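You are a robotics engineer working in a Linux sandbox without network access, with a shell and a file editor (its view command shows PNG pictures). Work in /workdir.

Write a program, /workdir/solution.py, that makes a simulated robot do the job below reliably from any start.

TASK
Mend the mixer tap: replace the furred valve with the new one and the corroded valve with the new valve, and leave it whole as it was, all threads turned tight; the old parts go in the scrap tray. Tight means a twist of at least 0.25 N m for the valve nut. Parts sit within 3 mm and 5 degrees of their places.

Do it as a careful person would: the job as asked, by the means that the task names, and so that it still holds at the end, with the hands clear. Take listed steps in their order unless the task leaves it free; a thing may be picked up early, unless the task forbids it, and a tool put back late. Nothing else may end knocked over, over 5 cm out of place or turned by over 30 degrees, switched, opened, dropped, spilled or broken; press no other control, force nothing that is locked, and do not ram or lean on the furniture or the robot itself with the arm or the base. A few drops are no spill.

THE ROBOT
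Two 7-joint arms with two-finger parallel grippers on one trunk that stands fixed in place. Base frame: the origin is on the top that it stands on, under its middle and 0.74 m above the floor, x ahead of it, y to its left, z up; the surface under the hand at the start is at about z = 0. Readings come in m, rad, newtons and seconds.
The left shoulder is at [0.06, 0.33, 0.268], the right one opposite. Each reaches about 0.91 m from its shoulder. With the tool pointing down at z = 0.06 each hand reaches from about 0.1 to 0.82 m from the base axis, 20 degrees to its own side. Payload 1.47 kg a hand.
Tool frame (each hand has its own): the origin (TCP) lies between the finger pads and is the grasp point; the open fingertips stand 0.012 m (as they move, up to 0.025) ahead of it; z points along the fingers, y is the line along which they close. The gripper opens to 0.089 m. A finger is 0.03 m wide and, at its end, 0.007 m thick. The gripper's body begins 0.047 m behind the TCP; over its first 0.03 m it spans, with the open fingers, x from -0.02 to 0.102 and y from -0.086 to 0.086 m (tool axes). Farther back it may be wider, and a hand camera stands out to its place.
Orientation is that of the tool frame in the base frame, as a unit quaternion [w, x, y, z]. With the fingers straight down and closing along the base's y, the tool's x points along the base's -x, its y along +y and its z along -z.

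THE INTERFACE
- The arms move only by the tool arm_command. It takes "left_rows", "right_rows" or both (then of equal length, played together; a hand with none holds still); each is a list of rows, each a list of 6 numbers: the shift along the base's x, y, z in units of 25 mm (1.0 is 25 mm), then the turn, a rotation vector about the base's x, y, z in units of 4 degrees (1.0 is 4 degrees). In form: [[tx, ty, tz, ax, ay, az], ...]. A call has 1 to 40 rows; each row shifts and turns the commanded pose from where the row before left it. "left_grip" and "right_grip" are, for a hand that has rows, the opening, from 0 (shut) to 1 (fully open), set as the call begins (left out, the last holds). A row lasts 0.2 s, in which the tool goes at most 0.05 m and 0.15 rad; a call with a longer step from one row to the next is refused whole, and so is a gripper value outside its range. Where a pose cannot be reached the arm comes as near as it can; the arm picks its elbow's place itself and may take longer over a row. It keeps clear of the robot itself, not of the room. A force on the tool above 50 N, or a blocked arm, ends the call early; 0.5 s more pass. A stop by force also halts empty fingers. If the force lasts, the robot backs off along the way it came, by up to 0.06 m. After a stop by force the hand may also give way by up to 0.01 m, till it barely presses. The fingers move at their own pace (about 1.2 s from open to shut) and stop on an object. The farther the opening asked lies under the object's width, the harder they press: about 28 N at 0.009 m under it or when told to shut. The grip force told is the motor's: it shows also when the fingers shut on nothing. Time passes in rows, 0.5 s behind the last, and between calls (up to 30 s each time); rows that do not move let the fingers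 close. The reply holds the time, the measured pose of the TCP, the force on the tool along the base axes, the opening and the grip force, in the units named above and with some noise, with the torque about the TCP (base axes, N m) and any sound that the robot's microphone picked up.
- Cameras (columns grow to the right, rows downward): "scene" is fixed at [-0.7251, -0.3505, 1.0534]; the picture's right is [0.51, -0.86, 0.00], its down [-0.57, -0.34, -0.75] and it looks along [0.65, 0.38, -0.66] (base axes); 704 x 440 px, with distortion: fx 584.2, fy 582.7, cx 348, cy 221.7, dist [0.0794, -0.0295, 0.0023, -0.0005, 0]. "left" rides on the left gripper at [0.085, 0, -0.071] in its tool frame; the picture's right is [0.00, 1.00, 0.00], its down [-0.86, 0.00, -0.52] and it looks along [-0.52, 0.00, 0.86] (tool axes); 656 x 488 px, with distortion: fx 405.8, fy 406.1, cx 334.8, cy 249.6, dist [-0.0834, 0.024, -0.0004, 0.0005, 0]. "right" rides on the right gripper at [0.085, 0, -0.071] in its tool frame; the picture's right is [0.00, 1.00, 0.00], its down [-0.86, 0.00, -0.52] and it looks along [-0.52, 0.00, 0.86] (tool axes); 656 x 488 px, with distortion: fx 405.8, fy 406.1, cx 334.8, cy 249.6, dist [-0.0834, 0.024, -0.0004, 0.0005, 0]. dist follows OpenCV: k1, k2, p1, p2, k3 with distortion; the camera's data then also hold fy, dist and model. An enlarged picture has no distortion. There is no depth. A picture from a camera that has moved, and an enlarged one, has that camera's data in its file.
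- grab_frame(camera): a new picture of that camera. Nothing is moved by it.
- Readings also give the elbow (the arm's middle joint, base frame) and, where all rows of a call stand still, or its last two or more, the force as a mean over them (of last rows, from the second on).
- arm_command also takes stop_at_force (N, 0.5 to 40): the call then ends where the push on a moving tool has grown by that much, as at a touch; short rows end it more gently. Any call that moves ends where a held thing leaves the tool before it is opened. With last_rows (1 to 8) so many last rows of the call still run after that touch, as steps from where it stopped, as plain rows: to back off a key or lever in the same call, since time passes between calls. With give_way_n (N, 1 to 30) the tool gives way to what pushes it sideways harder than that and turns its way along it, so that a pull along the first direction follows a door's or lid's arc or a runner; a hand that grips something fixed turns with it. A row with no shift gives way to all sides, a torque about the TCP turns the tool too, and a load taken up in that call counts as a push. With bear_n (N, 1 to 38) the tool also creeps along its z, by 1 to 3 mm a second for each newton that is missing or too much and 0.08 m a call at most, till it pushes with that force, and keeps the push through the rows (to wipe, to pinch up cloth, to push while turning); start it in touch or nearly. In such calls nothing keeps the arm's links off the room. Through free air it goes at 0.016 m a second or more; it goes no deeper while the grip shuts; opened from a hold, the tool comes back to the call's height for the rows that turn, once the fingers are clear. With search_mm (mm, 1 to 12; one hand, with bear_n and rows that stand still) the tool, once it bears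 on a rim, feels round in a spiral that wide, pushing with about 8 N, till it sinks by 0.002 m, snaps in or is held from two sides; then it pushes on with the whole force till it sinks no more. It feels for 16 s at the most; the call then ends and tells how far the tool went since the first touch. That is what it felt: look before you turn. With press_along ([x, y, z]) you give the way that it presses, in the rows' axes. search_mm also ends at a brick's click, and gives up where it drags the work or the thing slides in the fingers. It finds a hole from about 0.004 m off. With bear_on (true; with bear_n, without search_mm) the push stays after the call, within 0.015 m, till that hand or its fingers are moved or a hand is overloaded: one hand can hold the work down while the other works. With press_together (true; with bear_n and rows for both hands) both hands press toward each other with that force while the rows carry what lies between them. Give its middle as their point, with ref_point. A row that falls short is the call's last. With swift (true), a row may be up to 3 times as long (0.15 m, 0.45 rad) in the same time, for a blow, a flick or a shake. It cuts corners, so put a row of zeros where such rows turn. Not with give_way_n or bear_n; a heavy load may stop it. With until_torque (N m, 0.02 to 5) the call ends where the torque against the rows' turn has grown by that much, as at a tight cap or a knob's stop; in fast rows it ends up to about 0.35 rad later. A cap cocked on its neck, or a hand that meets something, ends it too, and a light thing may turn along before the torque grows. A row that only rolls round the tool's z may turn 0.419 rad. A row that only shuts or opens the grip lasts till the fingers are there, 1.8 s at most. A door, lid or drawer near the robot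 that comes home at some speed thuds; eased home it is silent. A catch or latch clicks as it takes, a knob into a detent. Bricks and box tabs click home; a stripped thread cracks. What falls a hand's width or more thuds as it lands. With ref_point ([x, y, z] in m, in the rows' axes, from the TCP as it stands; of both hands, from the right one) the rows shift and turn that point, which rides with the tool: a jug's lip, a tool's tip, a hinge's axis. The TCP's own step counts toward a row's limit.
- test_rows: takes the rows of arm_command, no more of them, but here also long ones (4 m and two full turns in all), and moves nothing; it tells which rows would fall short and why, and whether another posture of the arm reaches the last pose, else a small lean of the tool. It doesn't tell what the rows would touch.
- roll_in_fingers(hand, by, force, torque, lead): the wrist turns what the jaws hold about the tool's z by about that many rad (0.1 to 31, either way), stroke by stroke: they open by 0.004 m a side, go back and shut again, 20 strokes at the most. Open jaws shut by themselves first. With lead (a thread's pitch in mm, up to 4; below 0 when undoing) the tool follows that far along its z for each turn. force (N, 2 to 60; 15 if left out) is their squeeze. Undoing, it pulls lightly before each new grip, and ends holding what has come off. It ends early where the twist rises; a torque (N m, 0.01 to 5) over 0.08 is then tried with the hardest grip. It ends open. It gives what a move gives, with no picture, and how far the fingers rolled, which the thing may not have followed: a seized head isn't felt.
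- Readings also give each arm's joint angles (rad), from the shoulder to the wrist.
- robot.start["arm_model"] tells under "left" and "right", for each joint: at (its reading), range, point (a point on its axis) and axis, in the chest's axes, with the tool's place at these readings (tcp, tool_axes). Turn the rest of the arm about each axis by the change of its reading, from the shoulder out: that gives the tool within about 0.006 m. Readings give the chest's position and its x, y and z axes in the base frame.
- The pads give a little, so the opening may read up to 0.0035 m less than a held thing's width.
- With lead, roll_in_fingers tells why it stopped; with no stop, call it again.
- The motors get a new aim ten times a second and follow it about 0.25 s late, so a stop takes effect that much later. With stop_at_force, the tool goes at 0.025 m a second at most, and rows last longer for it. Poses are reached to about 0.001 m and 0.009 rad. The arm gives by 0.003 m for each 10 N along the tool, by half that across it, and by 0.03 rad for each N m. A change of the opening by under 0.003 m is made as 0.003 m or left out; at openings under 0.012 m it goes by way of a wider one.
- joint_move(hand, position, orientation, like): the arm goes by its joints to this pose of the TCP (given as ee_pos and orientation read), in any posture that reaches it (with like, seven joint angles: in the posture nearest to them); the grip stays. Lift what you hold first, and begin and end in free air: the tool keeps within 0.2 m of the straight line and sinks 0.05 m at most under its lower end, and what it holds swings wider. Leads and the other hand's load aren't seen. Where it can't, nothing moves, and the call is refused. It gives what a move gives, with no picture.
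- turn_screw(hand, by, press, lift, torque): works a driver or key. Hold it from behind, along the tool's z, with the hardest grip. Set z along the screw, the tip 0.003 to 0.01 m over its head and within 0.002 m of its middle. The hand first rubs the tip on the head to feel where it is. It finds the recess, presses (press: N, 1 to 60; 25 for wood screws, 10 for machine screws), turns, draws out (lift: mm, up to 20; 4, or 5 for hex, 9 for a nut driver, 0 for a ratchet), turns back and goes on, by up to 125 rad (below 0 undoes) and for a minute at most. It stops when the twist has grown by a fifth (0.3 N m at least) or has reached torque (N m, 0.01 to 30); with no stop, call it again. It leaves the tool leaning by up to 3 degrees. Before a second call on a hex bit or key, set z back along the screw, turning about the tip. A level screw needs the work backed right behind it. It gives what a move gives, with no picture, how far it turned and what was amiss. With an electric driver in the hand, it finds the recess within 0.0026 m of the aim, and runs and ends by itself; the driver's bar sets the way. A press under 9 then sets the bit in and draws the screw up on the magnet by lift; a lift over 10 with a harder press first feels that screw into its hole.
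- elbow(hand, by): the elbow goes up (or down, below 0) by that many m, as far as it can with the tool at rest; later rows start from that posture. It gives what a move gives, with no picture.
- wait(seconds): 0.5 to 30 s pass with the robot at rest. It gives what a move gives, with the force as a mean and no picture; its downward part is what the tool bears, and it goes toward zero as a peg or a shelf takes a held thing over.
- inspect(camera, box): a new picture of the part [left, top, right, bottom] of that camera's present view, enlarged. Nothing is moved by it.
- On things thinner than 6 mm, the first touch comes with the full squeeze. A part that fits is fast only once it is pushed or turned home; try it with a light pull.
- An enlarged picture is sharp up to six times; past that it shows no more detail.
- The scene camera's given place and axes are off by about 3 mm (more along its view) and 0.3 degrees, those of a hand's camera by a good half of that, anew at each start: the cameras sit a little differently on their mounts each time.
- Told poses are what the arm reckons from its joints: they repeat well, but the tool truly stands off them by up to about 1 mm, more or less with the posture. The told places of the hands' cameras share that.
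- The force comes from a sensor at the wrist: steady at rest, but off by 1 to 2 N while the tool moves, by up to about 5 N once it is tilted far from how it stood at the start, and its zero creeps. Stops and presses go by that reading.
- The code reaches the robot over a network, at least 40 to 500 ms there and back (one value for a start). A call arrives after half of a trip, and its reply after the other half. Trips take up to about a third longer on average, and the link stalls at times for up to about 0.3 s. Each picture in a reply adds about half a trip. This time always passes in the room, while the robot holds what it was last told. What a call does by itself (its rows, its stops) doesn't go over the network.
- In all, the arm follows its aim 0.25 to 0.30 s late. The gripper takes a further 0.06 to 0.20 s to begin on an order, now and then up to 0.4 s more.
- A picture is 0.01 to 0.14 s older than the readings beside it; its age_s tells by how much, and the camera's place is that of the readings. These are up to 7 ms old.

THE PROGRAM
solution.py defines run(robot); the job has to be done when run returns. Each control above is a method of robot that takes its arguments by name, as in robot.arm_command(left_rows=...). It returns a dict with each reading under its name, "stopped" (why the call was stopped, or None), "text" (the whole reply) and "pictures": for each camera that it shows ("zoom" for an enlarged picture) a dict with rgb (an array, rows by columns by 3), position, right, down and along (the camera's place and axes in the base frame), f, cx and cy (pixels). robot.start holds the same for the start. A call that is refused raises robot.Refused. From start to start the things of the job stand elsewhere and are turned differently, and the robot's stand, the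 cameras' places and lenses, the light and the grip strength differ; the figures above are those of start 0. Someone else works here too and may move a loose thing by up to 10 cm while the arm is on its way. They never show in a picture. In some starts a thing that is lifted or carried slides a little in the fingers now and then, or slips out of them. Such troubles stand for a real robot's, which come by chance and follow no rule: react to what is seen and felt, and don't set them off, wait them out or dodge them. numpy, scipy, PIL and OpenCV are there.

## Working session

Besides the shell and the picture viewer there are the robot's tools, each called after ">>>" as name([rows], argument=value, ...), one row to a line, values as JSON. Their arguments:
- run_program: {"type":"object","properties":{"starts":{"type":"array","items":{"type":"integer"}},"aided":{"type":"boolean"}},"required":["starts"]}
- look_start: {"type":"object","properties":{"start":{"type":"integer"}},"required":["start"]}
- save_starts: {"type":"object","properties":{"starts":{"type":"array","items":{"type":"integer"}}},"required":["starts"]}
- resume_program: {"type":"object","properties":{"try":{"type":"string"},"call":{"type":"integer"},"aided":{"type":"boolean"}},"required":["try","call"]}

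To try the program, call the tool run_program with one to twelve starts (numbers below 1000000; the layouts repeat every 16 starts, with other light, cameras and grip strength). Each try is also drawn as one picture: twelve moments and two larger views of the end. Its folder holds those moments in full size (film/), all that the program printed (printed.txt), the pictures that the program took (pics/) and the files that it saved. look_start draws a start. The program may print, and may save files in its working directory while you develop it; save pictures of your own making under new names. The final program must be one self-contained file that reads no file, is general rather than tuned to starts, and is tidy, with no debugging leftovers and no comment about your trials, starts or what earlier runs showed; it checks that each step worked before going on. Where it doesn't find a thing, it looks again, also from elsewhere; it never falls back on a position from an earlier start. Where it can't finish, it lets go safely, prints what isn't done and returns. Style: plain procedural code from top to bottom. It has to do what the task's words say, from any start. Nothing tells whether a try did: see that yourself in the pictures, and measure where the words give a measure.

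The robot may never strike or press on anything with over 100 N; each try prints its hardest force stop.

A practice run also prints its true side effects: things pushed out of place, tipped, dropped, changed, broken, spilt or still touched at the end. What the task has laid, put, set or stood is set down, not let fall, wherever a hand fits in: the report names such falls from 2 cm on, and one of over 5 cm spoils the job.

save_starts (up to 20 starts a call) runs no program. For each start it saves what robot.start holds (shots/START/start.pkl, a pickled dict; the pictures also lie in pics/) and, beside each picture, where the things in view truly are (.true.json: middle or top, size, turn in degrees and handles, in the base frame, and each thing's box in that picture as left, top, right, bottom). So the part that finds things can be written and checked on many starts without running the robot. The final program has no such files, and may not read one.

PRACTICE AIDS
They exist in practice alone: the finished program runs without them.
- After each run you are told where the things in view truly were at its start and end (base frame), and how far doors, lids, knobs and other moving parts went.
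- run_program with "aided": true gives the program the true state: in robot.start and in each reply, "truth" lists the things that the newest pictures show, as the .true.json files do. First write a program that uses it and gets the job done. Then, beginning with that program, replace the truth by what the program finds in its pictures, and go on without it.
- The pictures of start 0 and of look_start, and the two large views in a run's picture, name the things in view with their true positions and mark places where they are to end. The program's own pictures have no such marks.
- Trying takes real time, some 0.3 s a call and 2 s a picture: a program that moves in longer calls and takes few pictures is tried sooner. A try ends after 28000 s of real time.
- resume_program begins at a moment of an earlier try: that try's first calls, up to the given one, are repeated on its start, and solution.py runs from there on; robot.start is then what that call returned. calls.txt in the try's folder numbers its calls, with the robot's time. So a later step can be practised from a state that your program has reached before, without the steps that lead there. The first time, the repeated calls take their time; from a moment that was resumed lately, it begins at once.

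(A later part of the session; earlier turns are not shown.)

```bash
cd /workdir && cat src/30_vision.py
```

```text
# ---------------------------------------------------------------- pictures

def snap(hand):
    """A picture from this hand, with the camera's place corrected."""
    picture = call('grab_frame', camera=hand)['pictures'][hand]
    return prepared(picture, orientation(hand).apply(WORLD['camera_error'][hand]))


def prepared(picture, error=0.0):
    picture = dict(picture, **{key: np.array(picture[key], float) for key in ('position', 'right', 'down', 'along')})
    picture['position'] -= error
    picture['rgb'] = picture['rgb'].astype(np.float32)
    return picture


def project(picture, points):
    d = points - picture['position']
    depth = np.maximum(d @ picture['along'], 1e-3)
    x, y = d @ picture['right'] / depth, d @ picture['down'] / depth
    k1, k2, p1, p2, k3 = picture.get('dist', [0] * 5)
    r = np.minimum(x * x + y * y, 2)
    gain = 1 + r * (k1 + r * (k2 + r * k3))
    x, y = x * gain + 2 * p1 * x * y + p2 * (r + 2 * x * x), y * gain + p1 * (r + 2 * y * y) + 2 * p2 * x * y
    return np.stack([picture['cx'] + picture['f'] * x, picture['cy'] + picture.get('fy', picture['f']) * y], -1)


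def on_plane(picture, pixels, height):
    """Where the rays through these pixels meet a level plane."""
    lens = np.array([[picture['f'], 0, picture['cx']], [0, picture.get('fy', picture['f']), picture['cy']], [0, 0, 1]])
    flat = cv2.undistortPoints(np.float64(pixels).reshape(-1, 1, 2), lens, np.float64(picture.get('dist', [0] * 5)))
    rays = picture['along'] + flat[:, 0] @ [picture['right'], picture['down']]
    return picture['position'] + rays * (height - picture['position'][2]) / np.minimum(rays[:, 2:], -0.05)


def sample(image, pixels):
    """The image's values at a table of pixels; 0 outside it."""
    return cv2.remap(np.float32(image), np.float32(np.clip(pixels, -9, 9999)), None, cv2.INTER_LINEAR)


def colour_mask(picture, colour):
    r, g, b = np.moveaxis(cv2.GaussianBlur(picture['rgb'], (0, 0), 1) + 4, -1, 0)
    if colour == 'red':
        return (r - g) - np.abs(g - b) > 0.28 * r + 4
    return (b - r > 0.3 * b + 4) & (b > 0.95 * g)


def wood_mask(picture):
    """The wide stretches of the picture that are as warm in colour as the bench."""
    r, _, b = np.moveaxis(cv2.GaussianBlur(picture['rgb'], (0, 0), 2) + 4, -1, 0)
    warmth = np.log(r / b)
    labels, _ = ndimage.label(ndimage.binary_opening(warmth > max(0.3, 0.58 * np.percentile(warmth, 80)), iterations=3))
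    return (np.bincount(labels.ravel())[labels] > 6000) & (labels > 0)


def bare_reach(picture, points):
    """How far round each point of a table of points the picture shows plain wood."""
    light = np.log(cv2.GaussianBlur(picture['rgb'].mean(2), (0, 0), 1.5) + 15)
    plain = wood_mask(picture) & (np.hypot(*np.gradient(light)) < 0.035) & ~colour_mask(picture, 'red')
    pixels = ndimage.distance_transform_edt(np.pad(plain[1:-1, 1:-1], 1))
    return sample(pixels, project(picture, points)) * ((points - picture['position']) @ picture['along']) / picture['f']


def patches(picture, mask, height):
    """Middle and area of each patch of the mask, taken to lie level at this height."""
    _, _, stats, middles = cv2.connectedComponentsWithStats(mask.astype(np.uint8))
    points = on_plane(picture, np.nan_to_num(middles), height)
    depth = (points - picture['position']) @ picture['along']
    areas = stats[:, 4] * depth ** 3 / (picture['f'] ** 2 * (picture['position'][2] - height))
    return [(point, area) for point, area, count in zip(points[1:], areas[1:], stats[1:, 4]) if count >= 12]


def in_sight(picture, point):
    """Whether nothing known stands between the camera and this point."""
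    return room_gap(np.linspace(picture['position'], point, 60)[:-1], spare=point).min() > 0.001


# ---------------------------------------------------------------- fitting a part's outline

def edge_field(image, blur):
    """Edge strength by direction (the structure tensor), evened out by the contrast nearby."""
    smooth = cv2.GaussianBlur(image, (0, 0), blur)
    gx, gy = (np.atleast_3d(cv2.Sobel(smooth, -1, *order)) / 8 for order in ((1, 0), (0, 1)))
    field = np.dstack([(gx * gx).mean(2), (gx * gy).mean(2), (gy * gy).mean(2)])
    return field / (cv2.GaussianBlur(field[..., 0] + field[..., 2], (0, 0), 3 * blur) + (1.7 / blur) ** 2)[..., None]


def outline(shape, feet, axes, eye):
    """Points and tangents on the rims and sides of a stack of cylinders, and which of them the eye sees."""
    sight = eye - feet
    height = (sight * axes).sum(1, keepdims=True)
    front = unit(sight - height * axes + 1e-7)
    distance = (sight * front).sum(1, keepdims=True)
    spots = []
    for radius, low, high in shape:
        for z in sorted({low, high}):
            spots += [(radius, a, z, 0) for a in np.linspace(0, 2 * np.pi, max(12, int(radius * 2500)), endpoint=False)]
        spots += [(radius, a, z, 1) for a in (-np.pi / 2, np.pi / 2) for z in np.arange(low + 0.002, high, 0.003)]
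    radius, angle, z, side = np.array(spots).T
    angle = angle - side * np.sign(angle) * np.arcsin(np.minimum(radius / distance, 1))
    x, y = radius * np.cos(angle), radius * np.sin(angle)
    dx, dy, dz = distance - x, -y, height - z + 1e-9
    nearest = -(x * dx + y * dy) / (dx * dx + dy * dy)
    seen = np.ones(x.shape, bool)
    for solid, low, high in shape:
        if high > low:
            a, b = (low + 2e-4 - z) / dz, (high - 2e-4 - z) / dz
            first, last = np.maximum(np.minimum(a, b), 0), np.maximum(a, b)
            t = np.clip(nearest, first, last)
            seen &= (last <= first) | (np.hypot(x + t * dx, y + t * dy) > solid - 2e-4)
    frame = np.stack([front, np.cross(axes, front), axes], 1)
    points = feet[:, None] + np.stack([x, y, z + 0 * x], -1) @ frame
    tangents = np.stack([-y / radius * (1 - side), x / radius * (1 - side), side + 0 * x], -1) @ frame
    return points, tangents, seen


def match(picture, field, shape, feet, axes):
    """How well the outline lies on edges of its own direction, for each foot and axis."""
    scores = []
    for first in range(0, len(feet), 2000):
        some = slice(first, first + 2000)
        points, tangents, seen = outline(shape, feet[some], np.broadcast_to(axes, feet.shape)[some], picture['position'])
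        pixels = project(picture, points)
        tx, ty = np.moveaxis(unit(project(picture, points + 1e-4 * tangents) - pixels), -1, 0)
        xx, xy, yy = np.moveaxis(sample(field, pixels), -1, 0)
        across = np.sqrt(np.maximum(ty * ty * xx - 2 * tx * ty * xy + tx * tx * yy, 0))
        along = np.sqrt(np.maximum(tx * tx * xx + 2 * tx * ty * xy + ty * ty * yy, 0))
        scores.append(((across - along) * seen).sum(1) / seen.sum(1))
    return np.concatenate(scores)


def appearance(picture, part):
    """The image and the shape that show a part best, and a weight: a bare rim is fitted more easily."""
    kind, (r, g, b) = part['kind'], np.moveaxis(picture['rgb'], -1, 0)
    if 'top' not in KINDS[kind] or not is_upright(part):
        return picture['rgb'], KINDS[kind]['shape'], 1.0
    rims = [(radius, length(kind), length(kind)) for radius in KINDS[kind]['top']]
    if kind == 'head':
        return r - g if part['colour'] == 'red' else b - r, rims, 0.5
    return picture['rgb'], rims, 0.65


def fit_place(picture, part, reach):
    """The best foot for a part within reach of its present one, at the same height, and its score."""
    image, shape, weight = appearance(picture, part)
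    foot = part['foot']
    pixel = np.linalg.norm(foot - picture['position']) / picture['f']
    for blur, step in ((2, 2.5), (1, 0.6), (1, 0.1)):
        feet = foot + grid(reach, step * pixel)
        scores = match(picture, edge_field(image, blur), shape, feet, part['axis'])
        foot, reach = feet[scores.argmax()], step * pixel
    return foot, weight * scores.max()


def flat_yaw(picture, head, guess):
    """The bearing, nearest to the guess, of one of a head's eight flats. The corners between them shine."""
    angles = np.linspace(0, 2 * np.pi, 96, endpoint=False)
    ring = head['foot'] + 0.026 * UP + 0.021 * heading(angles)
    shine = np.log(sample(picture['rgb'][..., 2], project(picture, ring)[None])[0] + 20)
    return guess + np.angle(-(shine * np.exp(8j * (angles - guess))).sum()) / 8


# ---------------------------------------------------------------- looking round

def view(point, distance, avoid=(), lean=0.0):
    """A picture of a point from about this lean, by the hand that gets there best, from none of the places `avoid`."""
    options = []
    for hand in HANDS:
        yaws, leans = (a.ravel() for a in np.meshgrid(np.arange(12) * np.pi / 6, np.radians([0, 15, 30, 45])))
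        eyes = point + distance * (np.sin(leans)[:, None] * heading(yaws) + np.cos(leans)[:, None] * UP)
        poses = np.column_stack([eyes, yaws, CAMERA_LEAN - leans])
        poses = shifted(poses, -tool_axes(poses) @ CAMERA)
        sight = room_gap(np.linspace(eyes, eyes * 0.15 + point * 0.85, 16), spare=point).min(0) if 'clutter' in WORLD else 1
        cost = (cramp(clearances(hand, poses, FULL_OPENING), 0.012) + 2 * np.abs(leans - lean) + apart(poses, here(hand))
                + 0.1 * np.abs(twist(hand, poses) - twist(hand, here(hand))) + 3 * (sight < 0.01)
                + np.where(np.abs(twist(hand, poses)) < MAX_TWIST - 0.3, 0, np.inf)
                + sum(2 * (apart(eyes, shoulder) < 0.2) for shoulder in SHOULDER.values())
                + sum(5 * (unit(eyes - point) @ unit(eye - point) > 0.91) for eye in avoid))
        options += [(c, hand, pose) for c, pose in zip(cost, poses) if c < np.inf]
    for _, hand, pose in sorted(options, key=lambda option: option[0])[:6]:
        if travel(hand, pose, None if hand in WORLD['held'] else FULL_OPENING):
            return snap(hand)
    return None


def cap_pair(picture):
    """The roundest red and blue caps that stand a tap's width apart, or None."""
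    caps = {'red': [], 'blue': []}
    for colour, found in caps.items():
        for point, area in patches(picture, colour_mask(picture, colour), CAP_HEIGHT):
            if 0.35 < area / (np.pi * CAP_RADIUS ** 2) < 1.7:
                foot = point - length('head') * UP
                found.append(fit_place(picture, standing('head', foot, colour=colour), 0.005))
    pairs = [(min(a, b), hot, cold) for hot, a in caps['red'] for cold, b in caps['blue']
             if abs(apart(hot, cold) - COLUMN_PITCH) < 0.01]
    score, hot, cold = max(pairs, key=lambda pair: pair[0], default=(0, None, None))
    return (hot, cold) if score > GOOD_FIT else None


def set_tap(hot, cold):
    WORLD['tap_origin'] = (hot + cold) / 2 * [1, 1, 0]
    WORLD['tap_yaw'] = bearing(cold - hot)


def tap_pictures():
    """Pictures to seek the tap in: those of the start, then with the hands turned, then from other places."""
    start = WORLD['robot'].start['pictures']
    yield from (prepared(start[camera]) for camera in HANDS + ('scene',))
    for angle in (0, 1.6, -1.6):
        for hand in HANDS:
            pose = here(hand)
            pose[2:] = max(pose[2], 0.4), pose[3] - twist(hand, pose) + angle, 0
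            if travel(hand, pose):
                yield snap(hand)
    yield from filter(None, (view(np.array([x, y, 0.0]), 0.55) for x in (0.25, 0.55) for y in (0, 0.35, -0.35)))


def find_tap():
    """Find both caps, and see them again from above. Returns that picture."""
    for picture in tap_pictures():
        caps = cap_pair(picture)
        if caps:
            set_tap(*caps)
            above = view(tap_point(0, -0.06), 0.5)
            caps = above and cap_pair(above)
            if caps:
                set_tap(*caps)
                return above
    raise Trouble('the tap was not found')


def map_points():
    return MAP_CORNER + MAP_CELL * np.stack(np.meshgrid(*map(np.arange, MAP_SHAPE[:2]), [0], indexing='ij'), -1)[:, :, 0]


def update_map(pictures):
    """Whatever the camera sees bare wood through is empty; what is left and is large stands in the way."""
    ground = map_points()
    heights = WORLD.setdefault('heights', np.full(MAP_SHAPE[:2], TALLEST))
    for picture in pictures:
        WORLD['bare'] = np.maximum(WORLD.get('bare', 0), bare_reach(picture, ground))
        wood = wood_mask(picture)
        for z in np.arange(0, TALLEST, 0.02):
            heights[(sample(wood, project(picture, ground + z * UP)) > 0.9) & (heights > z)] = z
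    unknown = (tap_coordinates(ground)[1] > BENCH_W[0]) & (prism_gap(ground, fixed_prisms()) > 0.06)
    large = ndimage.grey_opening(ndimage.grey_closing(heights, 3) * unknown, 7)
    solid = np.arange(MAP_SHAPE[2]) * MAP_CELL < ndimage.grey_dilation(large, 3)[..., None]
    WORLD['clutter'] = ndimage.distance_transform_edt(~solid) * MAP_CELL


def map_round(point):
    """Look at a place from above where the map has something tall or unseen near it."""
    if clutter_gap(point[None] + 0.05 * UP)[0] < 0.13:
        update_map(filter(None, [view(point, 0.48)]))


def spot_tray(picture):
    """Middle and yaw of the red tray where the picture shows all of it, else None."""
    mask = ndimage.binary_opening(colour_mask(picture, 'red'), iterations=1)
    contours, _ = cv2.findContours(mask.astype(np.uint8), cv2.RETR_EXTERNAL, cv2.CHAIN_APPROX_NONE)
    for contour in sorted(contours, key=len, reverse=True)[:4]:
        rim = on_plane(picture, contour[:, 0], TRAY_SIZE[2] * 0.8)
        centre, size, angle = cv2.minAreaRect(np.float32(rim[:, :2]))
        centre = np.r_[centre, 0.0]
        if np.abs(np.sort(size)[::-1] - TRAY_SIZE[:2] - 0.003).max() < 0.014 and on_bench(centre):
            return centre, np.radians(angle + (90 if size[1] > size[0] else 0))
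    return None


def spot_new_valves(picture):
    """Feet of the blue valves that stand on the bench in this picture."""
    feet = []
    for point, area in patches(picture, colour_mask(picture, 'blue'), 0.018):
        if 1.2e-4 < area < 1.6e-3 and on_bench(point) and in_sight(picture, point + 0.01 * UP):
            foot, score = fit_place(picture, standing('valve', point * [1, 1, 0]), 0.018)
            if score > 0.45:
                feet.append(foot)
    return feet


def spare_valves():
    return [part for part in WORLD['parts'] if part['name'] == 'new valve' and part['place'] != 'tap']


def survey(picture):
    """Look over the bench for the tray, the new valves and what stands in the way."""
    near = [(-0.3, -0.1), (-0.2, 0.2), (0.15, 0.14), (0.3, -0.08)]
    far = [(-0.1, -0.15), (0.15, -0.2), (-0.5, 0.05), (0.5, 0.05), (-0.15, 0.38), (-0.45, 0.3), (-0.5, -0.2), (0.5, -0.2)]
    pictures, eyes = [picture], []
    for places in [near] + [[place] for place in far + near + far]:
        pictures += filter(None, [view(tap_point(u, w), 0.48, eyes[:-8]) for u, w in places])
        eyes += [picture['position'] for picture in pictures]
        for tray in filter(None, map(spot_tray, pictures)):
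            WORLD['tray'] = tray
        update_map(pictures)
        for foot in [foot for picture in pictures[::-1] for foot in spot_new_valves(picture)]:
            if all(apart(foot, part['foot']) > 0.03 for part in spare_valves()):
                WORLD['parts'].append(standing('valve', foot, name='new valve'))
        pictures = []
        if 'tray' in WORLD and len(spare_valves()) >= len(WORLD['columns']):
            for point in [WORLD['tray'][0]] + [valve['foot'] for valve in spare_valves()]:
                map_round(point)
            return
    raise Trouble('the scrap tray or a new valve was not found')
```

```bash
cd /workdir && cat src/40_task.py
```

```text
# ---------------------------------------------------------------- choosing a grip

def hovering(kind, poses):
    """From here the camera has the top of a part in the middle of its picture."""
    return backed(poses, HOVER + length(kind) - KINDS[kind]['holds'][0][1] - 0.025)


def lifted(kind, spot, poses):
    """Straight up, until a part is clear of the column or of the tray's rim."""
    return shifted(poses, max(0.045, KINDS[kind]['clear'] - spot[2] if spot[2] > 0.08 else 0) * UP)


def all_yaws():
    return WORLD['tap_yaw'] + np.arange(24) * np.pi / 12


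def grip_yaws(part):
    """A head is held by its flats, a part on end anyhow, and one that lies across its axis."""
    if part['yaw'] is not None:
        return part['yaw'] + np.arange(8) * np.pi / 4
    if abs(part['axis'][2]) > 0.97:
        return all_yaws()
    return bearing(part['axis']) + np.add.outer([0, np.pi], [0, -0.2, 0.2]).ravel()


def grip_poses(part, yaws, pitch=0.0, hold=0, offset=0.0):
    """Poses whose pads begin at a hold's place along the part, and stay off what it rests on."""
    poses = np.column_stack([np.zeros((len(yaws), 3)), yaws, np.full(len(yaws), pitch)])
    axes = tool_axes(poses)
    along = KINDS[part['kind']]['holds'][hold][1] + np.abs(part['axis'] @ axes) @ PAD_HALF
    pads = part['foot'] + along[:, None] * part['axis'] + offset * heading(poses[:, 3])
    pads[:, 2] = np.maximum(pads[:, 2], base(part)[2] + 0.004 + np.abs(axes[:, 2]) @ PAD_HALF)
    return backed(shifted(poses, pads), PAD_MIDDLE)


def stances(hand, kind, spot, poses):
    """(cost, pose) for the poses at a spot that leave the hand room, also lifted and drawn back; the best first."""
    sight = [(*(CAMERA * share + (1 - share) * HOVER * UP), 0.004) for share in (0.2, 0.4, 0.6)]
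    above = clearances(hand, hovering(kind, poses), jaw_gap(kind), sight, spare=spot)
    cost = (cramp(clearances(hand, poses, jaw_gap(kind), spare=spot))
            + cramp(clearances(hand, lifted(kind, spot, poses), jaw_gap(kind), spare=spot))
            + cramp(above[:, len(sight):]) + cramp(above[:, :len(sight)], -1)
            + 0.05 * np.abs(twist(hand, poses)) + 0.03 * np.abs(twist(hand, poses) - twist(hand, here(hand)))
            + np.where(np.abs(twist(hand, poses)) < MAX_TWIST, 3 * np.abs(poses[:, 4]), np.inf))
    return [(cost[i], poses[i]) for i in np.argsort(cost) if cost[i] < np.inf]


def varied(options, count, spread=0.7):
    """The first few (cost, pose) whose yaws are well apart."""
    chosen = []
    for cost, pose in options:
        if len(chosen) < count and all(abs(wrap(pose[3] - other[3])) > spread for _, other in chosen):
            chosen.append((cost, pose))
    return chosen


def upright_stances(hand, kind, spot, pitch=0.0):
    return stances(hand, kind, spot, grip_poses(standing(kind, spot), all_yaws(), pitch))


def least_cost(hand, kind, spot, pitch=0.0):
    return min((cost for cost, _ in upright_stances(hand, kind, spot, pitch)), default=np.inf)


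def release_pitch(lean):
    """The pitch at which a part that leans so in the jaws is set down, and its quarter turns from upright then."""
    upright = np.arctan2(lean[0], -lean[2])
    for quarters in (0, 1, -1, 2, -2):
        if RELEASE_PITCHES[0] < upright - quarters * np.pi / 2 < RELEASE_PITCHES[1]:
            return upright - quarters * np.pi / 2, abs(quarters)


def grips(part, needs, most_stops=3, margin=12):
    """Ways to take a part, the best first.

    `needs` gives the cost of delivering it for each (hand, pitch) that can. A grip's `stops` tells how often
    the part has to be set down and taken anew before it is upright in such a grip.
    """
    kind, found = part['kind'], []
    holds = np.roll(range(len(KINDS[kind]['holds'])), not is_upright(part))
    styles = [(3 * rank + 400 * abs(offset), pitch, hold, offset)
              for pitch in PITCHES for rank, hold in enumerate(holds) for offset in (0, -0.008, 0.008)]
    for awkward, pitch, hold, offset in sorted(styles, key=lambda style: style[0] + 3 * abs(style[1])):
        if awkward + 3 * abs(pitch) > min((grip['cost'] for grip in found), default=np.inf) + margin:
            break
        plain = is_upright(part) and not awkward and part['place'] != 'loose'
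        for hand in HANDS:
            options = stances(hand, kind, base(part), grip_poses(part, grip_yaws(part), pitch, hold, offset))
            if part['yaw'] is not None and part['place'] == 'bench':
                options = sorted(((c + 3 * (pose[3] != part['yaw']), pose) for c, pose in options), key=lambda o: o[0])
            for cost, pose in varied(options, 2):
                stops = 0 if plain and (hand, pitch) in needs else 1 + release_pitch(part['axis'] @ tool_axes(pose))[1]
                cost += awkward + (7 * stops if stops else needs[hand, pitch] - min(needs.values()))
                if stops <= most_stops:
                    found.append(dict(cost=cost, stops=stops, hand=hand, yaw=pose[3], style=(pitch, hold, offset)))
    return sorted(found, key=lambda grip: grip['cost'])


# ---------------------------------------------------------------- taking and setting down

def feel_down(hand, goal, force):
    """Move to the goal, slowly at the end, until something is met. Returns how far short it stopped."""
    short = np.inf
    for _ in range(4):
        start = here(hand)
        way = max(np.linalg.norm(goal[:3] - start[:3]), 1e-6)
        marks = np.r_[np.arange(way - 0.005, 0.014, -0.005), np.arange(min(way - 0.001, 0.014), 0, -0.0012), 0] / way
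        poses = shifted(np.tile(goal, (len(marks), 1)), marks[:, None] * (start[:3] - goal[:3]))
        stopped = play(hand, rows_through(hand, poses), stop_at_force=force)['stopped']
        before, short = short, np.linalg.norm(goal[:3] - here(hand)[:3])
        if not stopped or short < 0.009 or before - short < 0.0015:
            break
    return short


def note_hold(hand, part):
    """Note where the part's middle is, and how it leans, in the tool's axes. The jaws have centred it."""
    axes = orientation(hand).as_matrix()
    part.update(place='hand', grasp=(middle(part) - here(hand)[:3]) @ axes * [1, 0, 1],
                lean=unit(part['axis'] @ axes * [1, 0, 1]), ruled_out=[])
    WORLD['held'][hand] = part


def close_on(hand, part, pose, width):
    """Move onto a part and shut the jaws. Raises Lost where they do not find it."""
    start = here(hand)
    if feel_down(hand, pose, 6) < 0.003:
        settle(hand, pose)
        if abs(set_jaws(hand, 0) - width) < 0.004:
            return note_hold(hand, part)
        set_jaws(hand, jaw_gap(part['kind']))
    straight(hand, start)
    part.update(place='lost', ruled_out=part.get('ruled_out', []) + [middle(part)])
    raise Lost('the %s was not between the fingers' % part['name'])


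def look_again(hand, part):
    """Correct a part's place from close by. Returns the picture; raises Lost where it does not show the part."""
    picture = snap(hand)
    foot, score = fit_place(picture, part, 0.025)
    if score < GOOD_FIT:
        part['place'] = 'lost'
        raise Lost('the %s is not where it was' % part['name'])
    part['foot'] = foot
    if part['kind'] == 'head' and is_upright(part):
        yaw = flat_yaw(picture, part, part['yaw'] or here(hand)[3])
        if part['yaw'] is None or abs(yaw - part['yaw']) > 0.05:
            part['yaw'] = yaw
    return picture


def go_over(part, needs, most_stops):
    """Hover over a part with open jaws. Returns the grip that this prepares."""
    for _ in range(2):
        for grip in (grips(part, needs, most_stops) or grips(part, needs))[:8]:
            kind, pose = part['kind'], grip_poses(part, [grip['yaw']], *grip['style'])[0]
            if travel(grip['hand'], hovering(kind, pose), jaw_gap(kind), then=[pose, lifted(kind, base(part), pose)]):
                return grip
        map_round(base(part))
    raise Trouble('the %s cannot be reached' % part['name'])


def pick_up(part, needs, most_stops=3):
    """Take a part from the column, or from where a last look shows it, and lift it. Returns the grip."""
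    on_column = part['place'] in ('tap', 'loose')
    for _ in range(3):
        grip, foot, yaw = go_over(part, needs, most_stops), part['foot'], part['yaw']
        if not on_column:
            look_again(grip['hand'], part)
        if apart(foot, part['foot']) < 0.005 and yaw == part['yaw']:
            break
    hand, kind, spot = grip['hand'], part['kind'], base(part)
    pose = grip_poses(part, [grip['yaw']], *grip['style'])[0]
    if not on_column:
        straight(hand, hovering(kind, pose))
    close_on(hand, part, pose, KINDS[kind]['holds'][grip['style'][1]][0])
    if on_column and (straight(hand, shifted(pose, 0.021 * UP), step=0.002)['stopped'] or reading(hand, 'force')[2] < -20):
        del WORLD['held'][hand]
        raise Trouble('the %s does not come off' % part['name'])
    straight(hand, lifted(kind, spot, pose), step=0.012)
    return grip


def placings(hand, spot, yaws=None):
    """(cost, pose) for setting the held part on a spot, the best first."""
    part, yaws = WORLD['held'][hand], all_yaws() if yaws is None else yaws
    pitch, quarters = release_pitch(part['lean'])
    centre = spot + (girth(part['kind']) if quarters == 1 else length(part['kind']) / 2) * UP
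    poses = np.column_stack([np.tile(centre, (len(yaws), 1)), yaws, np.full(len(yaws), pitch)])
    return stances(hand, part['kind'], spot, shifted(poses, -tool_axes(poses) @ part['grasp']))


def as_set(part, pose, place, height):
    """The held part as it will rest when it is let go at this pose."""
    axes = tool_axes(pose)
    axis = axes @ part['lean']
    axis = UP * np.sign(axis[2]) if abs(axis[2]) > 0.7 else heading(bearing(axis))
    resting = dict(part, place=place, axis=axis, yaw=pose[3] if part['kind'] == 'head' and axis[2] > 0 else None,
                   foot=pose[:3] + axes @ part['grasp'] - axis * length(part['kind']) / 2)
    return dict(resting, foot=resting['foot'] + (height - base(resting)[2]) * UP)


def let_go(hand, place, height):
    """Open the jaws on a part that rests at this height, and draw back."""
    part = WORLD['held'].pop(hand)
    part.update(as_set(part, here(hand), place, height))
    set_jaws(hand, jaw_gap(part['kind']))
    straight(hand, hovering(part['kind'], here(hand)))


def carry_over(hand, spot, yaws=None):
    """Bring the held part over a spot. Returns the pose that will set it there, or None."""
    for _, pose in varied(placings(hand, spot, yaws), 3):
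        if travel(hand, lifted(WORLD['held'][hand]['kind'], spot, pose), then=[pose]):
            return pose
    return None


def set_down(hand, pose, place, height):
    """Lower the held part until it stands, and let go. False, with the part lifted again, where the spot is taken."""
    above = here(hand)
    if feel_down(hand, shifted(pose, -0.005 * UP), 3) > 0.017:
        straight(hand, above)
        return False
    let_go(hand, place, height)
    return True


def free_spots(hand, takers):
    """Bare places on the bench, near the work, that this hand and one of the takers reach with ease."""
    spots = map_points()[(WORLD['bare'] > 0.04) & on_bench(map_points(), 0.08)]
    room = room_gap(spots + 0.005 * UP)
    stretch = {h: np.maximum(np.abs(apart(spots, SHOULDER[h]) - 0.48) - 0.18, 0) for h in HANDS}
    cost = (0.3 * apart(spots, here(hand)) + 0.7 * apart(spots, WORLD['column']['axis']) + 3 * np.maximum(0.1 - room, 0)
            + sum(3 * np.maximum(0.26 - apart(spots, post), 0) for post in (*SHOULDER.values(), -0.05 * heading(0.0)))
            + 2 * stretch[hand] + 2 * np.min([stretch[h] for h in takers], 0) + np.where(room > 0.05, 0, np.inf))
    while cost.min(initial=np.inf) < np.inf:
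        yield cost.min(), spots[cost.argmin()]
        cost[apart(spots, spots[cost.argmin()]) < 0.05] = np.inf


def park(hand, needs, most_stops=0):
    """Set the held part on a bare place from which it can go on with so many stops at most."""
    part = WORLD['held'][hand]
    spots = list(islice(free_spots(hand, {taker for taker, _ in needs}), 40))
    for some in (spots[:8], spots[8:24], spots[24:]):
        plans = []
        for distance, spot in some:
            for cost, pose in varied(placings(hand, spot), 1 if release_pitch(part['lean'])[1] != 1 else 4):
                onward = grips(as_set(part, pose, 'bench', 0.0), needs, most_stops, margin=0)
                if onward:
                    plans.append((10 * distance + cost + onward[0]['cost'], spot, pose))
        for _, spot, pose in sorted(plans, key=lambda plan: plan[0])[:6]:
            above = lifted(part['kind'], spot, pose)
            if (travel(hand, backed(pose, 0.13), then=[above, pose])
                    and bare_reach(snap(hand), spot[None, None])[0, 0] > 0.02):
                straight(hand, above)
                if set_down(hand, pose, 'bench', 0.0):
                    return
    raise Trouble('there is no free place for the %s' % part['name'])


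def take(part, needs):
    """Get a part upright into a grip that can deliver it, by way of the bench if need be. Returns that grip."""
    most_stops = 3
    for _ in range(6):
        grip = pick_up(part, needs, most_stops)
        if grip['stops'] == 0:
            return grip
        most_stops = grip['stops'] - 1
        park(grip['hand'], needs, most_stops)
    raise Trouble('no grip will do for the %s' % part['name'])


# ---------------------------------------------------------------- finding a part again

def ground_height(points):
    """The height of the bench, the board or the tray's floor under these points."""
    u, w = tap_coordinates(points)
    on_board = (np.abs(u) < BOARD_SIZE[0] / 2) & (np.abs(w) < BOARD_SIZE[1] / 2)
    return np.where(on_board, BOARD_SIZE[2], TRAY_FLOOR * over_tray(points))


def sightings(picture, part, centre, reach):
    """(score, middle, axis) for the likeliest ways in which a part may rest round a point, the best first."""
    kind, field = part['kind'], edge_field(picture['rgb'], 2)
    spots = centre + grid(reach, 2.8 * np.linalg.norm(centre - picture['position']) / picture['f'])
    spots = spots[on_bench(spots, -0.02)] * [1, 1, 0]
    spots += ground_height(spots)[:, None] * UP
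    pixels = project(picture, spots)
    spots = spots[((pixels > 20) & (pixels < np.array(picture['rgb'].shape[1::-1]) - 20)).all(1)]
    spots = spots[prism_gap(spots + 0.01 * UP, known_prisms()) > 0.004]
    spots = spots[np.concatenate([bare_reach(picture, some[None] + 0.012 * UP)[0] for some in np.array_split(spots, 4)]) < 0.011]
    found = []
    for axis in [UP, -UP, *heading(np.arange(24) * np.pi / 12)] if len(spots) else []:
        middles = spots + (length(kind) / 2 if axis[2] else girth(kind)) * UP
        scores = match(picture, field, KINDS[kind]['shape'], middles - axis * length(kind) / 2, axis)
        for _ in range(4):
            found.append((scores.max(), middles[scores.argmax()], axis))
            scores[apart(middles, middles[scores.argmax()]) < 0.02] = -1
< truncated lines 303-380 >
...is']))
    labels, count = ndimage.label(cost < cost.min() + 0.8)
    return max((yaws[labels == label] for label in range(1, count + 1)), key=len, default=yaws[:0])


def hand_cost(hand, column):
    """How little room a hand has for the work at a column."""
    room = sum(least_cost(hand, kind, seat_point(column, kind)) for kind in ('head', 'nut', 'valve'))
    stroke = max(len(turning_yaws(hand, column)) - 3, 1e-3)
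    return room + 12 / stroke + 3 * abs(apart(column['axis'], SHOULDER[hand]) - 0.4)


def measure_column(hand, column):
    """See the cap from several sides: that gives the column's axis and the camera's error."""
    head, seen = column['head'], []
    options = varied(upright_stances(hand, 'head', head['foot']), 4, 1.2)
    poses = [pose for index, (cost, pose) in enumerate(options) if index < 2 or cost < options[0][0] + 1]
    for pose in sorted(poses, key=lambda pose: twist(hand, pose) * np.sign(-twist(hand, here(hand)) or 1)):
        if travel(hand, hovering('head', pose), jaw_gap('head')):
            foot, score = fit_place(snap(hand), head, 0.012)
            if score > GOOD_FIT:
                seen.append((complex(*foot[:2]), np.exp(1j * here(hand)[3])))
    if len(seen) < 2:
        return False
    feet, sides = np.array(seen).T
    terms = np.vstack([np.column_stack([np.ones(len(sides)), sides]), [0, 0.15]])
    axis, error = np.linalg.lstsq(terms, np.r_[feet, 0], rcond=None)[0]
    WORLD['camera_error'][hand] += [error.real, -error.imag, 0]
    column['axis'] = np.array([axis.real, axis.imag, 0])
    for kind in KINDS:
        column[kind]['foot'] = seat_point(column, kind)
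    return True


def turn(hand, angle, step, rise=0.0, after=(), **options):
    """Turn the tool about the upright. Returns the reply and the angle that it turned."""
    before, count = twist(hand, here(hand)), int(abs(angle) / step) + 1
    reply = play(hand, [row(rise / count * UP, angle / count * UP)] * count + list(after), **options)
    return reply, twist(hand, here(hand)) - before


def regrip_nut(hand, column, yaw, turns_up):
    """Let go of the nut, turn back to this yaw and take it again."""
    width = KINDS['nut']['holds'][0][0]
    set_jaws(hand, width + 0.008)
    column['nut']['foot'] = seat_point(column, 'nut') + THREAD_PITCH * np.clip(turns_up, 0, THREAD_TURNS) * UP
    pose = grip_poses(column['nut'], [yaw])[0]
    turn(hand, twist(hand, pose) - twist(hand, here(hand)), 0.38)
    straight(hand, pose)
    if abs(set_jaws(hand, 0) - width) > 0.004:
        raise Trouble('the nut is not between the fingers')


def unscrew(hand, column):
    """Undo the nut stroke by stroke, with a light pull after each, and lift it off."""
    nut, yaws = column['nut'], turning_yaws(hand, column)
    pose = grip_poses(nut, yaws[:1])[0]
    if not travel(hand, hovering('nut', pose), jaw_gap('nut'), then=[pose]) or feel_down(hand, pose, 6) > 0.003:
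        raise Trouble('the nut cannot be reached')
    stroke = (yaws[-1] - yaws[0]) / (2 * np.pi)
    for turns in np.arange(0, 3 * THREAD_TURNS, stroke):
        regrip_nut(hand, column, yaws[0], turns)
        turn(hand, 2 * np.pi * stroke, 0.26, THREAD_PITCH * stroke)
        if not play(hand, [row(0.001 * UP)] * 10 + [STILL], stop_at_force=8)['stopped']:
            pose[3] = here(hand)[3]
            nut['foot'] = nut['foot'] + (here(hand)[2] - grip_poses(nut, yaws[:1])[0, 2]) * UP
            note_hold(hand, nut)
            straight(hand, lifted('nut', seat_point(column, 'nut'), pose), step=0.012)
            return
    raise Trouble('the nut does not come off')


def put_on(hand, column, yaws):
    """Lower the held part onto its column. False, with the part lifted again, where it does not go down."""
    name = WORLD['held'][hand]['kind']
    kind, seat = KINDS[name], seat_point(column, name)
    pose = next((pose for pose in (carry_over(hand, seat, some) for some in yaws) if pose is not None), None)
    if pose is None:
        raise Trouble('the column cannot be reached with the %s' % name)
    home = 0.004 + THREAD_PITCH * THREAD_TURNS * (name == 'nut')
    above = shifted(pose, (kind['entry'] + 0.003 - kind['seat']) * UP)
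    if feel_down(hand, above, 5) < 0.002:
        settle(hand, above)
        feel_down(hand, shifted(pose, -0.004 * UP), 8)
    for _ in range(2):
        if here(hand)[2] - pose[2] > home:
            play(hand, [STILL] * 3, bear_n=8, search_mm=5)
            feel_down(hand, np.r_[here(hand)[:2], pose[2] - 0.004, here(hand)[3:]], 8)
    if here(hand)[2] - pose[2] <= home:
        return True
    straight(hand, lifted(name, seat, np.r_[here(hand)[:2], pose[2:]]), step=0.012)
    return False


def tighten(hand, column, yaws):
    """Turn the nut on in small steps. Returns the twist that it has borne at least twice."""
    regrip_nut(hand, column, yaws[-1], 0)
    twists = [0.0]
    for _ in range(min(30, int((yaws[-1] - yaws[0]) / 0.03))):
        turn(hand, -0.03, 0.1, after=[STILL])
        twists = sorted(twists + [reading(hand, 'wrist_torque')[2]])
        if twists[-2] >= TIGHT:
            break
    return twists[-2]


def screw_down(hand, column, yaws):
    """Run the nut down its thread and tighten it. False where it binds before it is down."""
    del WORLD['held'][hand]
    column['nut'].update(place='tap', axis=UP)
    stroke, turns = yaws[-1] - yaws[0], 0.0
    while turns < 3 * THREAD_TURNS:
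        regrip_nut(hand, column, yaws[-1], THREAD_TURNS - turns)
        if turns < 0.5:
            reply, angle = turn(hand, -stroke, 0.26, bear_n=4)
        else:
            reply, angle = turn(hand, -stroke, 0.2, -THREAD_PITCH * stroke / (2 * np.pi), until_torque=0.15)
        turns += max(-angle / (2 * np.pi), 0.05)
        if reply['stopped'] and tighten(hand, column, yaws) >= TIGHT_ENOUGH:
            set_jaws(hand, jaw_gap('nut'))
            straight(hand, hovering('nut', here(hand)))
            return turns > THREAD_TURNS - 0.7
    raise Trouble('the nut does not get tight')


def press_cap(hand, head):
    """Press on the cap with shut fingers until the head snaps home, giving way to what pushes sideways."""
    over = np.r_[head['foot'][:2], CAP_HEIGHT + 0.037, head['yaw'], 0]
    straight(hand, over)
    set_jaws(hand, 0)
    play(hand, [row(-0.001 * UP)] * 30, stop_at_force=3)
    pushed = np.zeros(3)
    while np.linalg.norm(reading(hand, 'force')) < 43 and pushed[2] > -0.03:
        step = 0.00015 * reading(hand, 'force') * [1, 1, 0] - 0.0015 * UP
        reply = play(hand, [row(step), STILL])
        pushed = np.zeros(3) if reply['stopped'] else pushed + step
        if reply['stopped'] or 'snap' in reply['text']:
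            break
    play(hand, [row((0.012 * UP - pushed) / 4)] * 4 + [STILL])


def holds_fast(hand, head):
    """Try the head with a light pull."""
    pose = grip_poses(head, [head['yaw']])[0]
    set_jaws(hand, jaw_gap('head'))
    feel_down(hand, pose, 6)
    set_jaws(hand, 0)
    bare, fast = reading(hand, 'force')[2], False
    for _ in range(6):
        reply = play(hand, [row(0.0006 * UP), STILL, STILL])
        fast = bare - reading(hand, 'force')[2] > 2 and 'pop' not in reply['text']
        if fast:
            break
    set_jaws(hand, jaw_gap('head'))
    straight(hand, hovering('head', pose))
    return fast


# ---------------------------------------------------------------- the tray

def tray_spots():
    """(cost, spot) for the places on the tray's floor that are clear of what is in it."""
    centre, yaw = WORLD['tray']
    spots = [(0.5 * (a == 0) + 0.2 * (b != 0), centre + a * heading(yaw) + b * heading(yaw + np.pi / 2) + TRAY_FLOOR * UP)
             for a in (-0.03, 0.03, 0) for b in (0, -0.018, 0.018)]
    inside = [part for part in WORLD['parts'] if part['place'] == 'tray']
    return [(cost, spot) for cost, spot in spots if all(
        apart(spot, part['foot'] + share * length(part['kind']) * part['axis']) > 0.03
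        for part in inside for share in (0, 0.5, 1))]


def tray_plans(hand, pitch):
    """(cost, spot) for the places in the tray that this hand reaches at this pitch, the best first."""
    plans = [(cost + least_cost(hand, 'valve', spot, pitch), spot) for cost, spot in tray_spots()]
    return sorted((plan for plan in plans if plan[0] < np.inf), key=lambda plan: plan[0])


def over_tray(points):
    centre, yaw = WORLD['tray']
    sides = (points - centre) @ heading(yaw + np.array([0, np.pi / 2])).T
    return (np.abs(sides) < TRAY_SIZE[:2] / 2).all(-1)


def in_tray(point):
    return over_tray(point) and point[2] < 0.015


def see_tray(picture):
    """Find the tray in this picture or in others, and follow it if it has been moved. Returns that picture."""
    centre, eyes = WORLD['tray'][0], []
    for offset in [np.zeros(3)] * 2 + list(0.15 * heading(np.arange(6) * np.pi / 3)):
        tray = picture and spot_tray(picture)
        if tray:
            WORLD['tray'] = tray
            for part in WORLD['parts']:
                if part['place'] == 'tray' and apart(tray[0], centre) > 0.015:
                    part['foot'] = part['foot'] + tray[0] - centre
            return picture
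        picture = view(centre + offset, 0.38, eyes)
        eyes += [picture['position']] if picture else []
    raise Trouble('the tray was not found again')


def scrap(valve):
    """Stand an old valve in the tray."""
    barred = set()
    while valve['place'] != 'tray':
        needs = {(hand, pitch): plans[0][0] for hand in HANDS for pitch in PITCHES[:-1]
                 for plans in [tray_plans(hand, pitch)] if plans and (hand, pitch) not in barred}
        if not needs:
            raise Trouble('the tray is out of reach')
        grip = take(valve, needs)
        hand, pitch = grip['hand'], grip['style'][0]
        for _, spot in tray_plans(hand, pitch)[:1]:
            there = any(travel(hand, backed(pose, 0.16)) for _, pose in varied(placings(hand, spot), 2))
            see_tray(snap(hand) if there else None)
        for _, spot in tray_plans(hand, pitch)[:2]:
            pose = carry_over(hand, spot)
            if pose is not None and set_down(hand, pose, 'tray', TRAY_FLOOR):
                break
        else:
            barred.add((hand, pitch))
            park(hand, {pair: cost for pair, cost in needs.items() if pair not in barred} or needs)


def check_tray(valves):
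    """See that the old valves are in the tray."""
    for valve in valves:
        scrap(valve)
    picture = see_tray(None)
    for valve in valves:
        foot, score = fit_place(picture, valve, 0.015)
        if score < GOOD_FIT or not in_tray(base(dict(valve, foot=foot))):
            valve['place'] = 'lost'
            raise Lost('the %s is not seen in the tray' % valve['name'])


# ---------------------------------------------------------------- the steps

def strip(hand, column, kind):
    """Take a part off the column and stand it on the bench."""
    part, needs = column[kind], {(hand, 0.0): 0}
    if part['place'] == 'tap' and kind == 'nut':
        unscrew(hand, column)
        park(hand, needs)
    elif base(part)[2] > 0.03:
        grip = pick_up(part, needs)
        if kind == 'head':
            column.setdefault('head_yaw', grip['yaw'])
        park(grip['hand'], needs, max(grip['stops'] - 1, 0))


def fit(hand, column, part):
    """Put a part on the column and make it fast."""
    kind, needs = part['kind'], {(hand, 0.0): 0}
    for _ in range(4):
        take(part, needs)
        if kind == 'nut':
            yaws = turning_yaws(hand, column)
            if put_on(hand, column, [yaws[-1:], yaws]):
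                if screw_down(hand, column, yaws):
                    return
                unscrew(hand, column)
        elif kind == 'head':
            flats = WORLD['tap_yaw'] + np.arange(8) * np.pi / 4
            first = np.abs(wrap(flats - column.get('head_yaw', 0))).argmin()
            if put_on(hand, column, [flats[[first]], flats]):
                let_go(hand, 'tap', KINDS[kind]['seat'])
                part['foot'] = seat_point(column, kind)
                for _ in range(2):
                    press_cap(hand, part)
                    if holds_fast(hand, part):
                        return
                pick_up(part, needs, 0)
        elif put_on(hand, column, [None]):
            return let_go(hand, 'tap', KINDS[kind]['seat'])
        park(hand, needs)
    raise Trouble('the %s does not go home' % part['name'])


def mend(column):
    """Strip one column, change its valve and build it up again."""
    WORLD['column'] = column
    hands = sorted((hand_cost(hand, column), hand) for hand in HANDS)
    hand = next((hand for cost, hand in hands if cost < 100 and measure_column(hand, column)), None)
    if hand is None:
        raise Trouble('neither hand can work at the %s column' % column['name'])
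    for kind in ('head', 'shroud', 'nut'):
        persist(strip, hand, column, kind)
    persist(scrap, column['valve'])
    other = next(other for other in WORLD['columns'] if other is not column)
    new = max(spare_valves(), key=lambda valve: 1 / apart(valve['foot'], column['axis']) - 1 / apart(valve['foot'], other['axis']))
    for part in (new, column['nut'], column['shroud'], column['head']):
        persist(fit, hand, column, part)


def list_columns():
    """Note both columns and the parts that are on them."""
    for name, colour, u in (('hot', 'red', -COLUMN_PITCH / 2), ('cold', 'blue', COLUMN_PITCH / 2)):
        column = dict(name=name, axis=tap_point(u, 0))
        for kind in KINDS:
            column[kind] = standing(kind, seat_point(column, kind), name=name + ' ' + kind, place='tap', colour=colour)
            WORLD['parts'].append(column[kind])
        column['head']['yaw'] = WORLD['tap_yaw']
        WORLD['columns'].append(column)


def stand_back(hand):
    """Set down whatever the hand has, and go up to rest."""
    if hand in WORLD['held']:
        try:
            park(hand, {(hand, 0.0): 0}, 3)
        except Lost:
            pass
        except Trouble:
            feel_down(hand, shifted(here(hand), -here(hand)[2] * UP), 3)
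            WORLD['held'].pop(hand)
    if reading(hand, 'grasp_force') > 5:
        set_jaws(hand, min(float(reading(hand, 'opening')) + 0.02, FULL_OPENING))
    withdraw(hand)


def run(robot):
    WORLD.clear()
    WORLD.update(robot=robot, now=dict(robot.start), parts=[], columns=[], held={}, dice=np.random.default_rng(0),
                 camera_error={hand: np.zeros(3) for hand in HANDS})
    try:
        picture = find_tap()
        list_columns()
        survey(picture)
        for column in WORLD['columns']:
            mend(column)
        persist(check_tray, [column['valve'] for column in WORLD['columns']])
    except (Trouble, robot.Refused) as trouble:
        print('not finished:', trouble)
    for hand in HANDS:
        try:
            stand_back(hand)
        except (Trouble, robot.Refused) as trouble:
            print('the %s hand is not clear: %s' % (hand, trouble))
```

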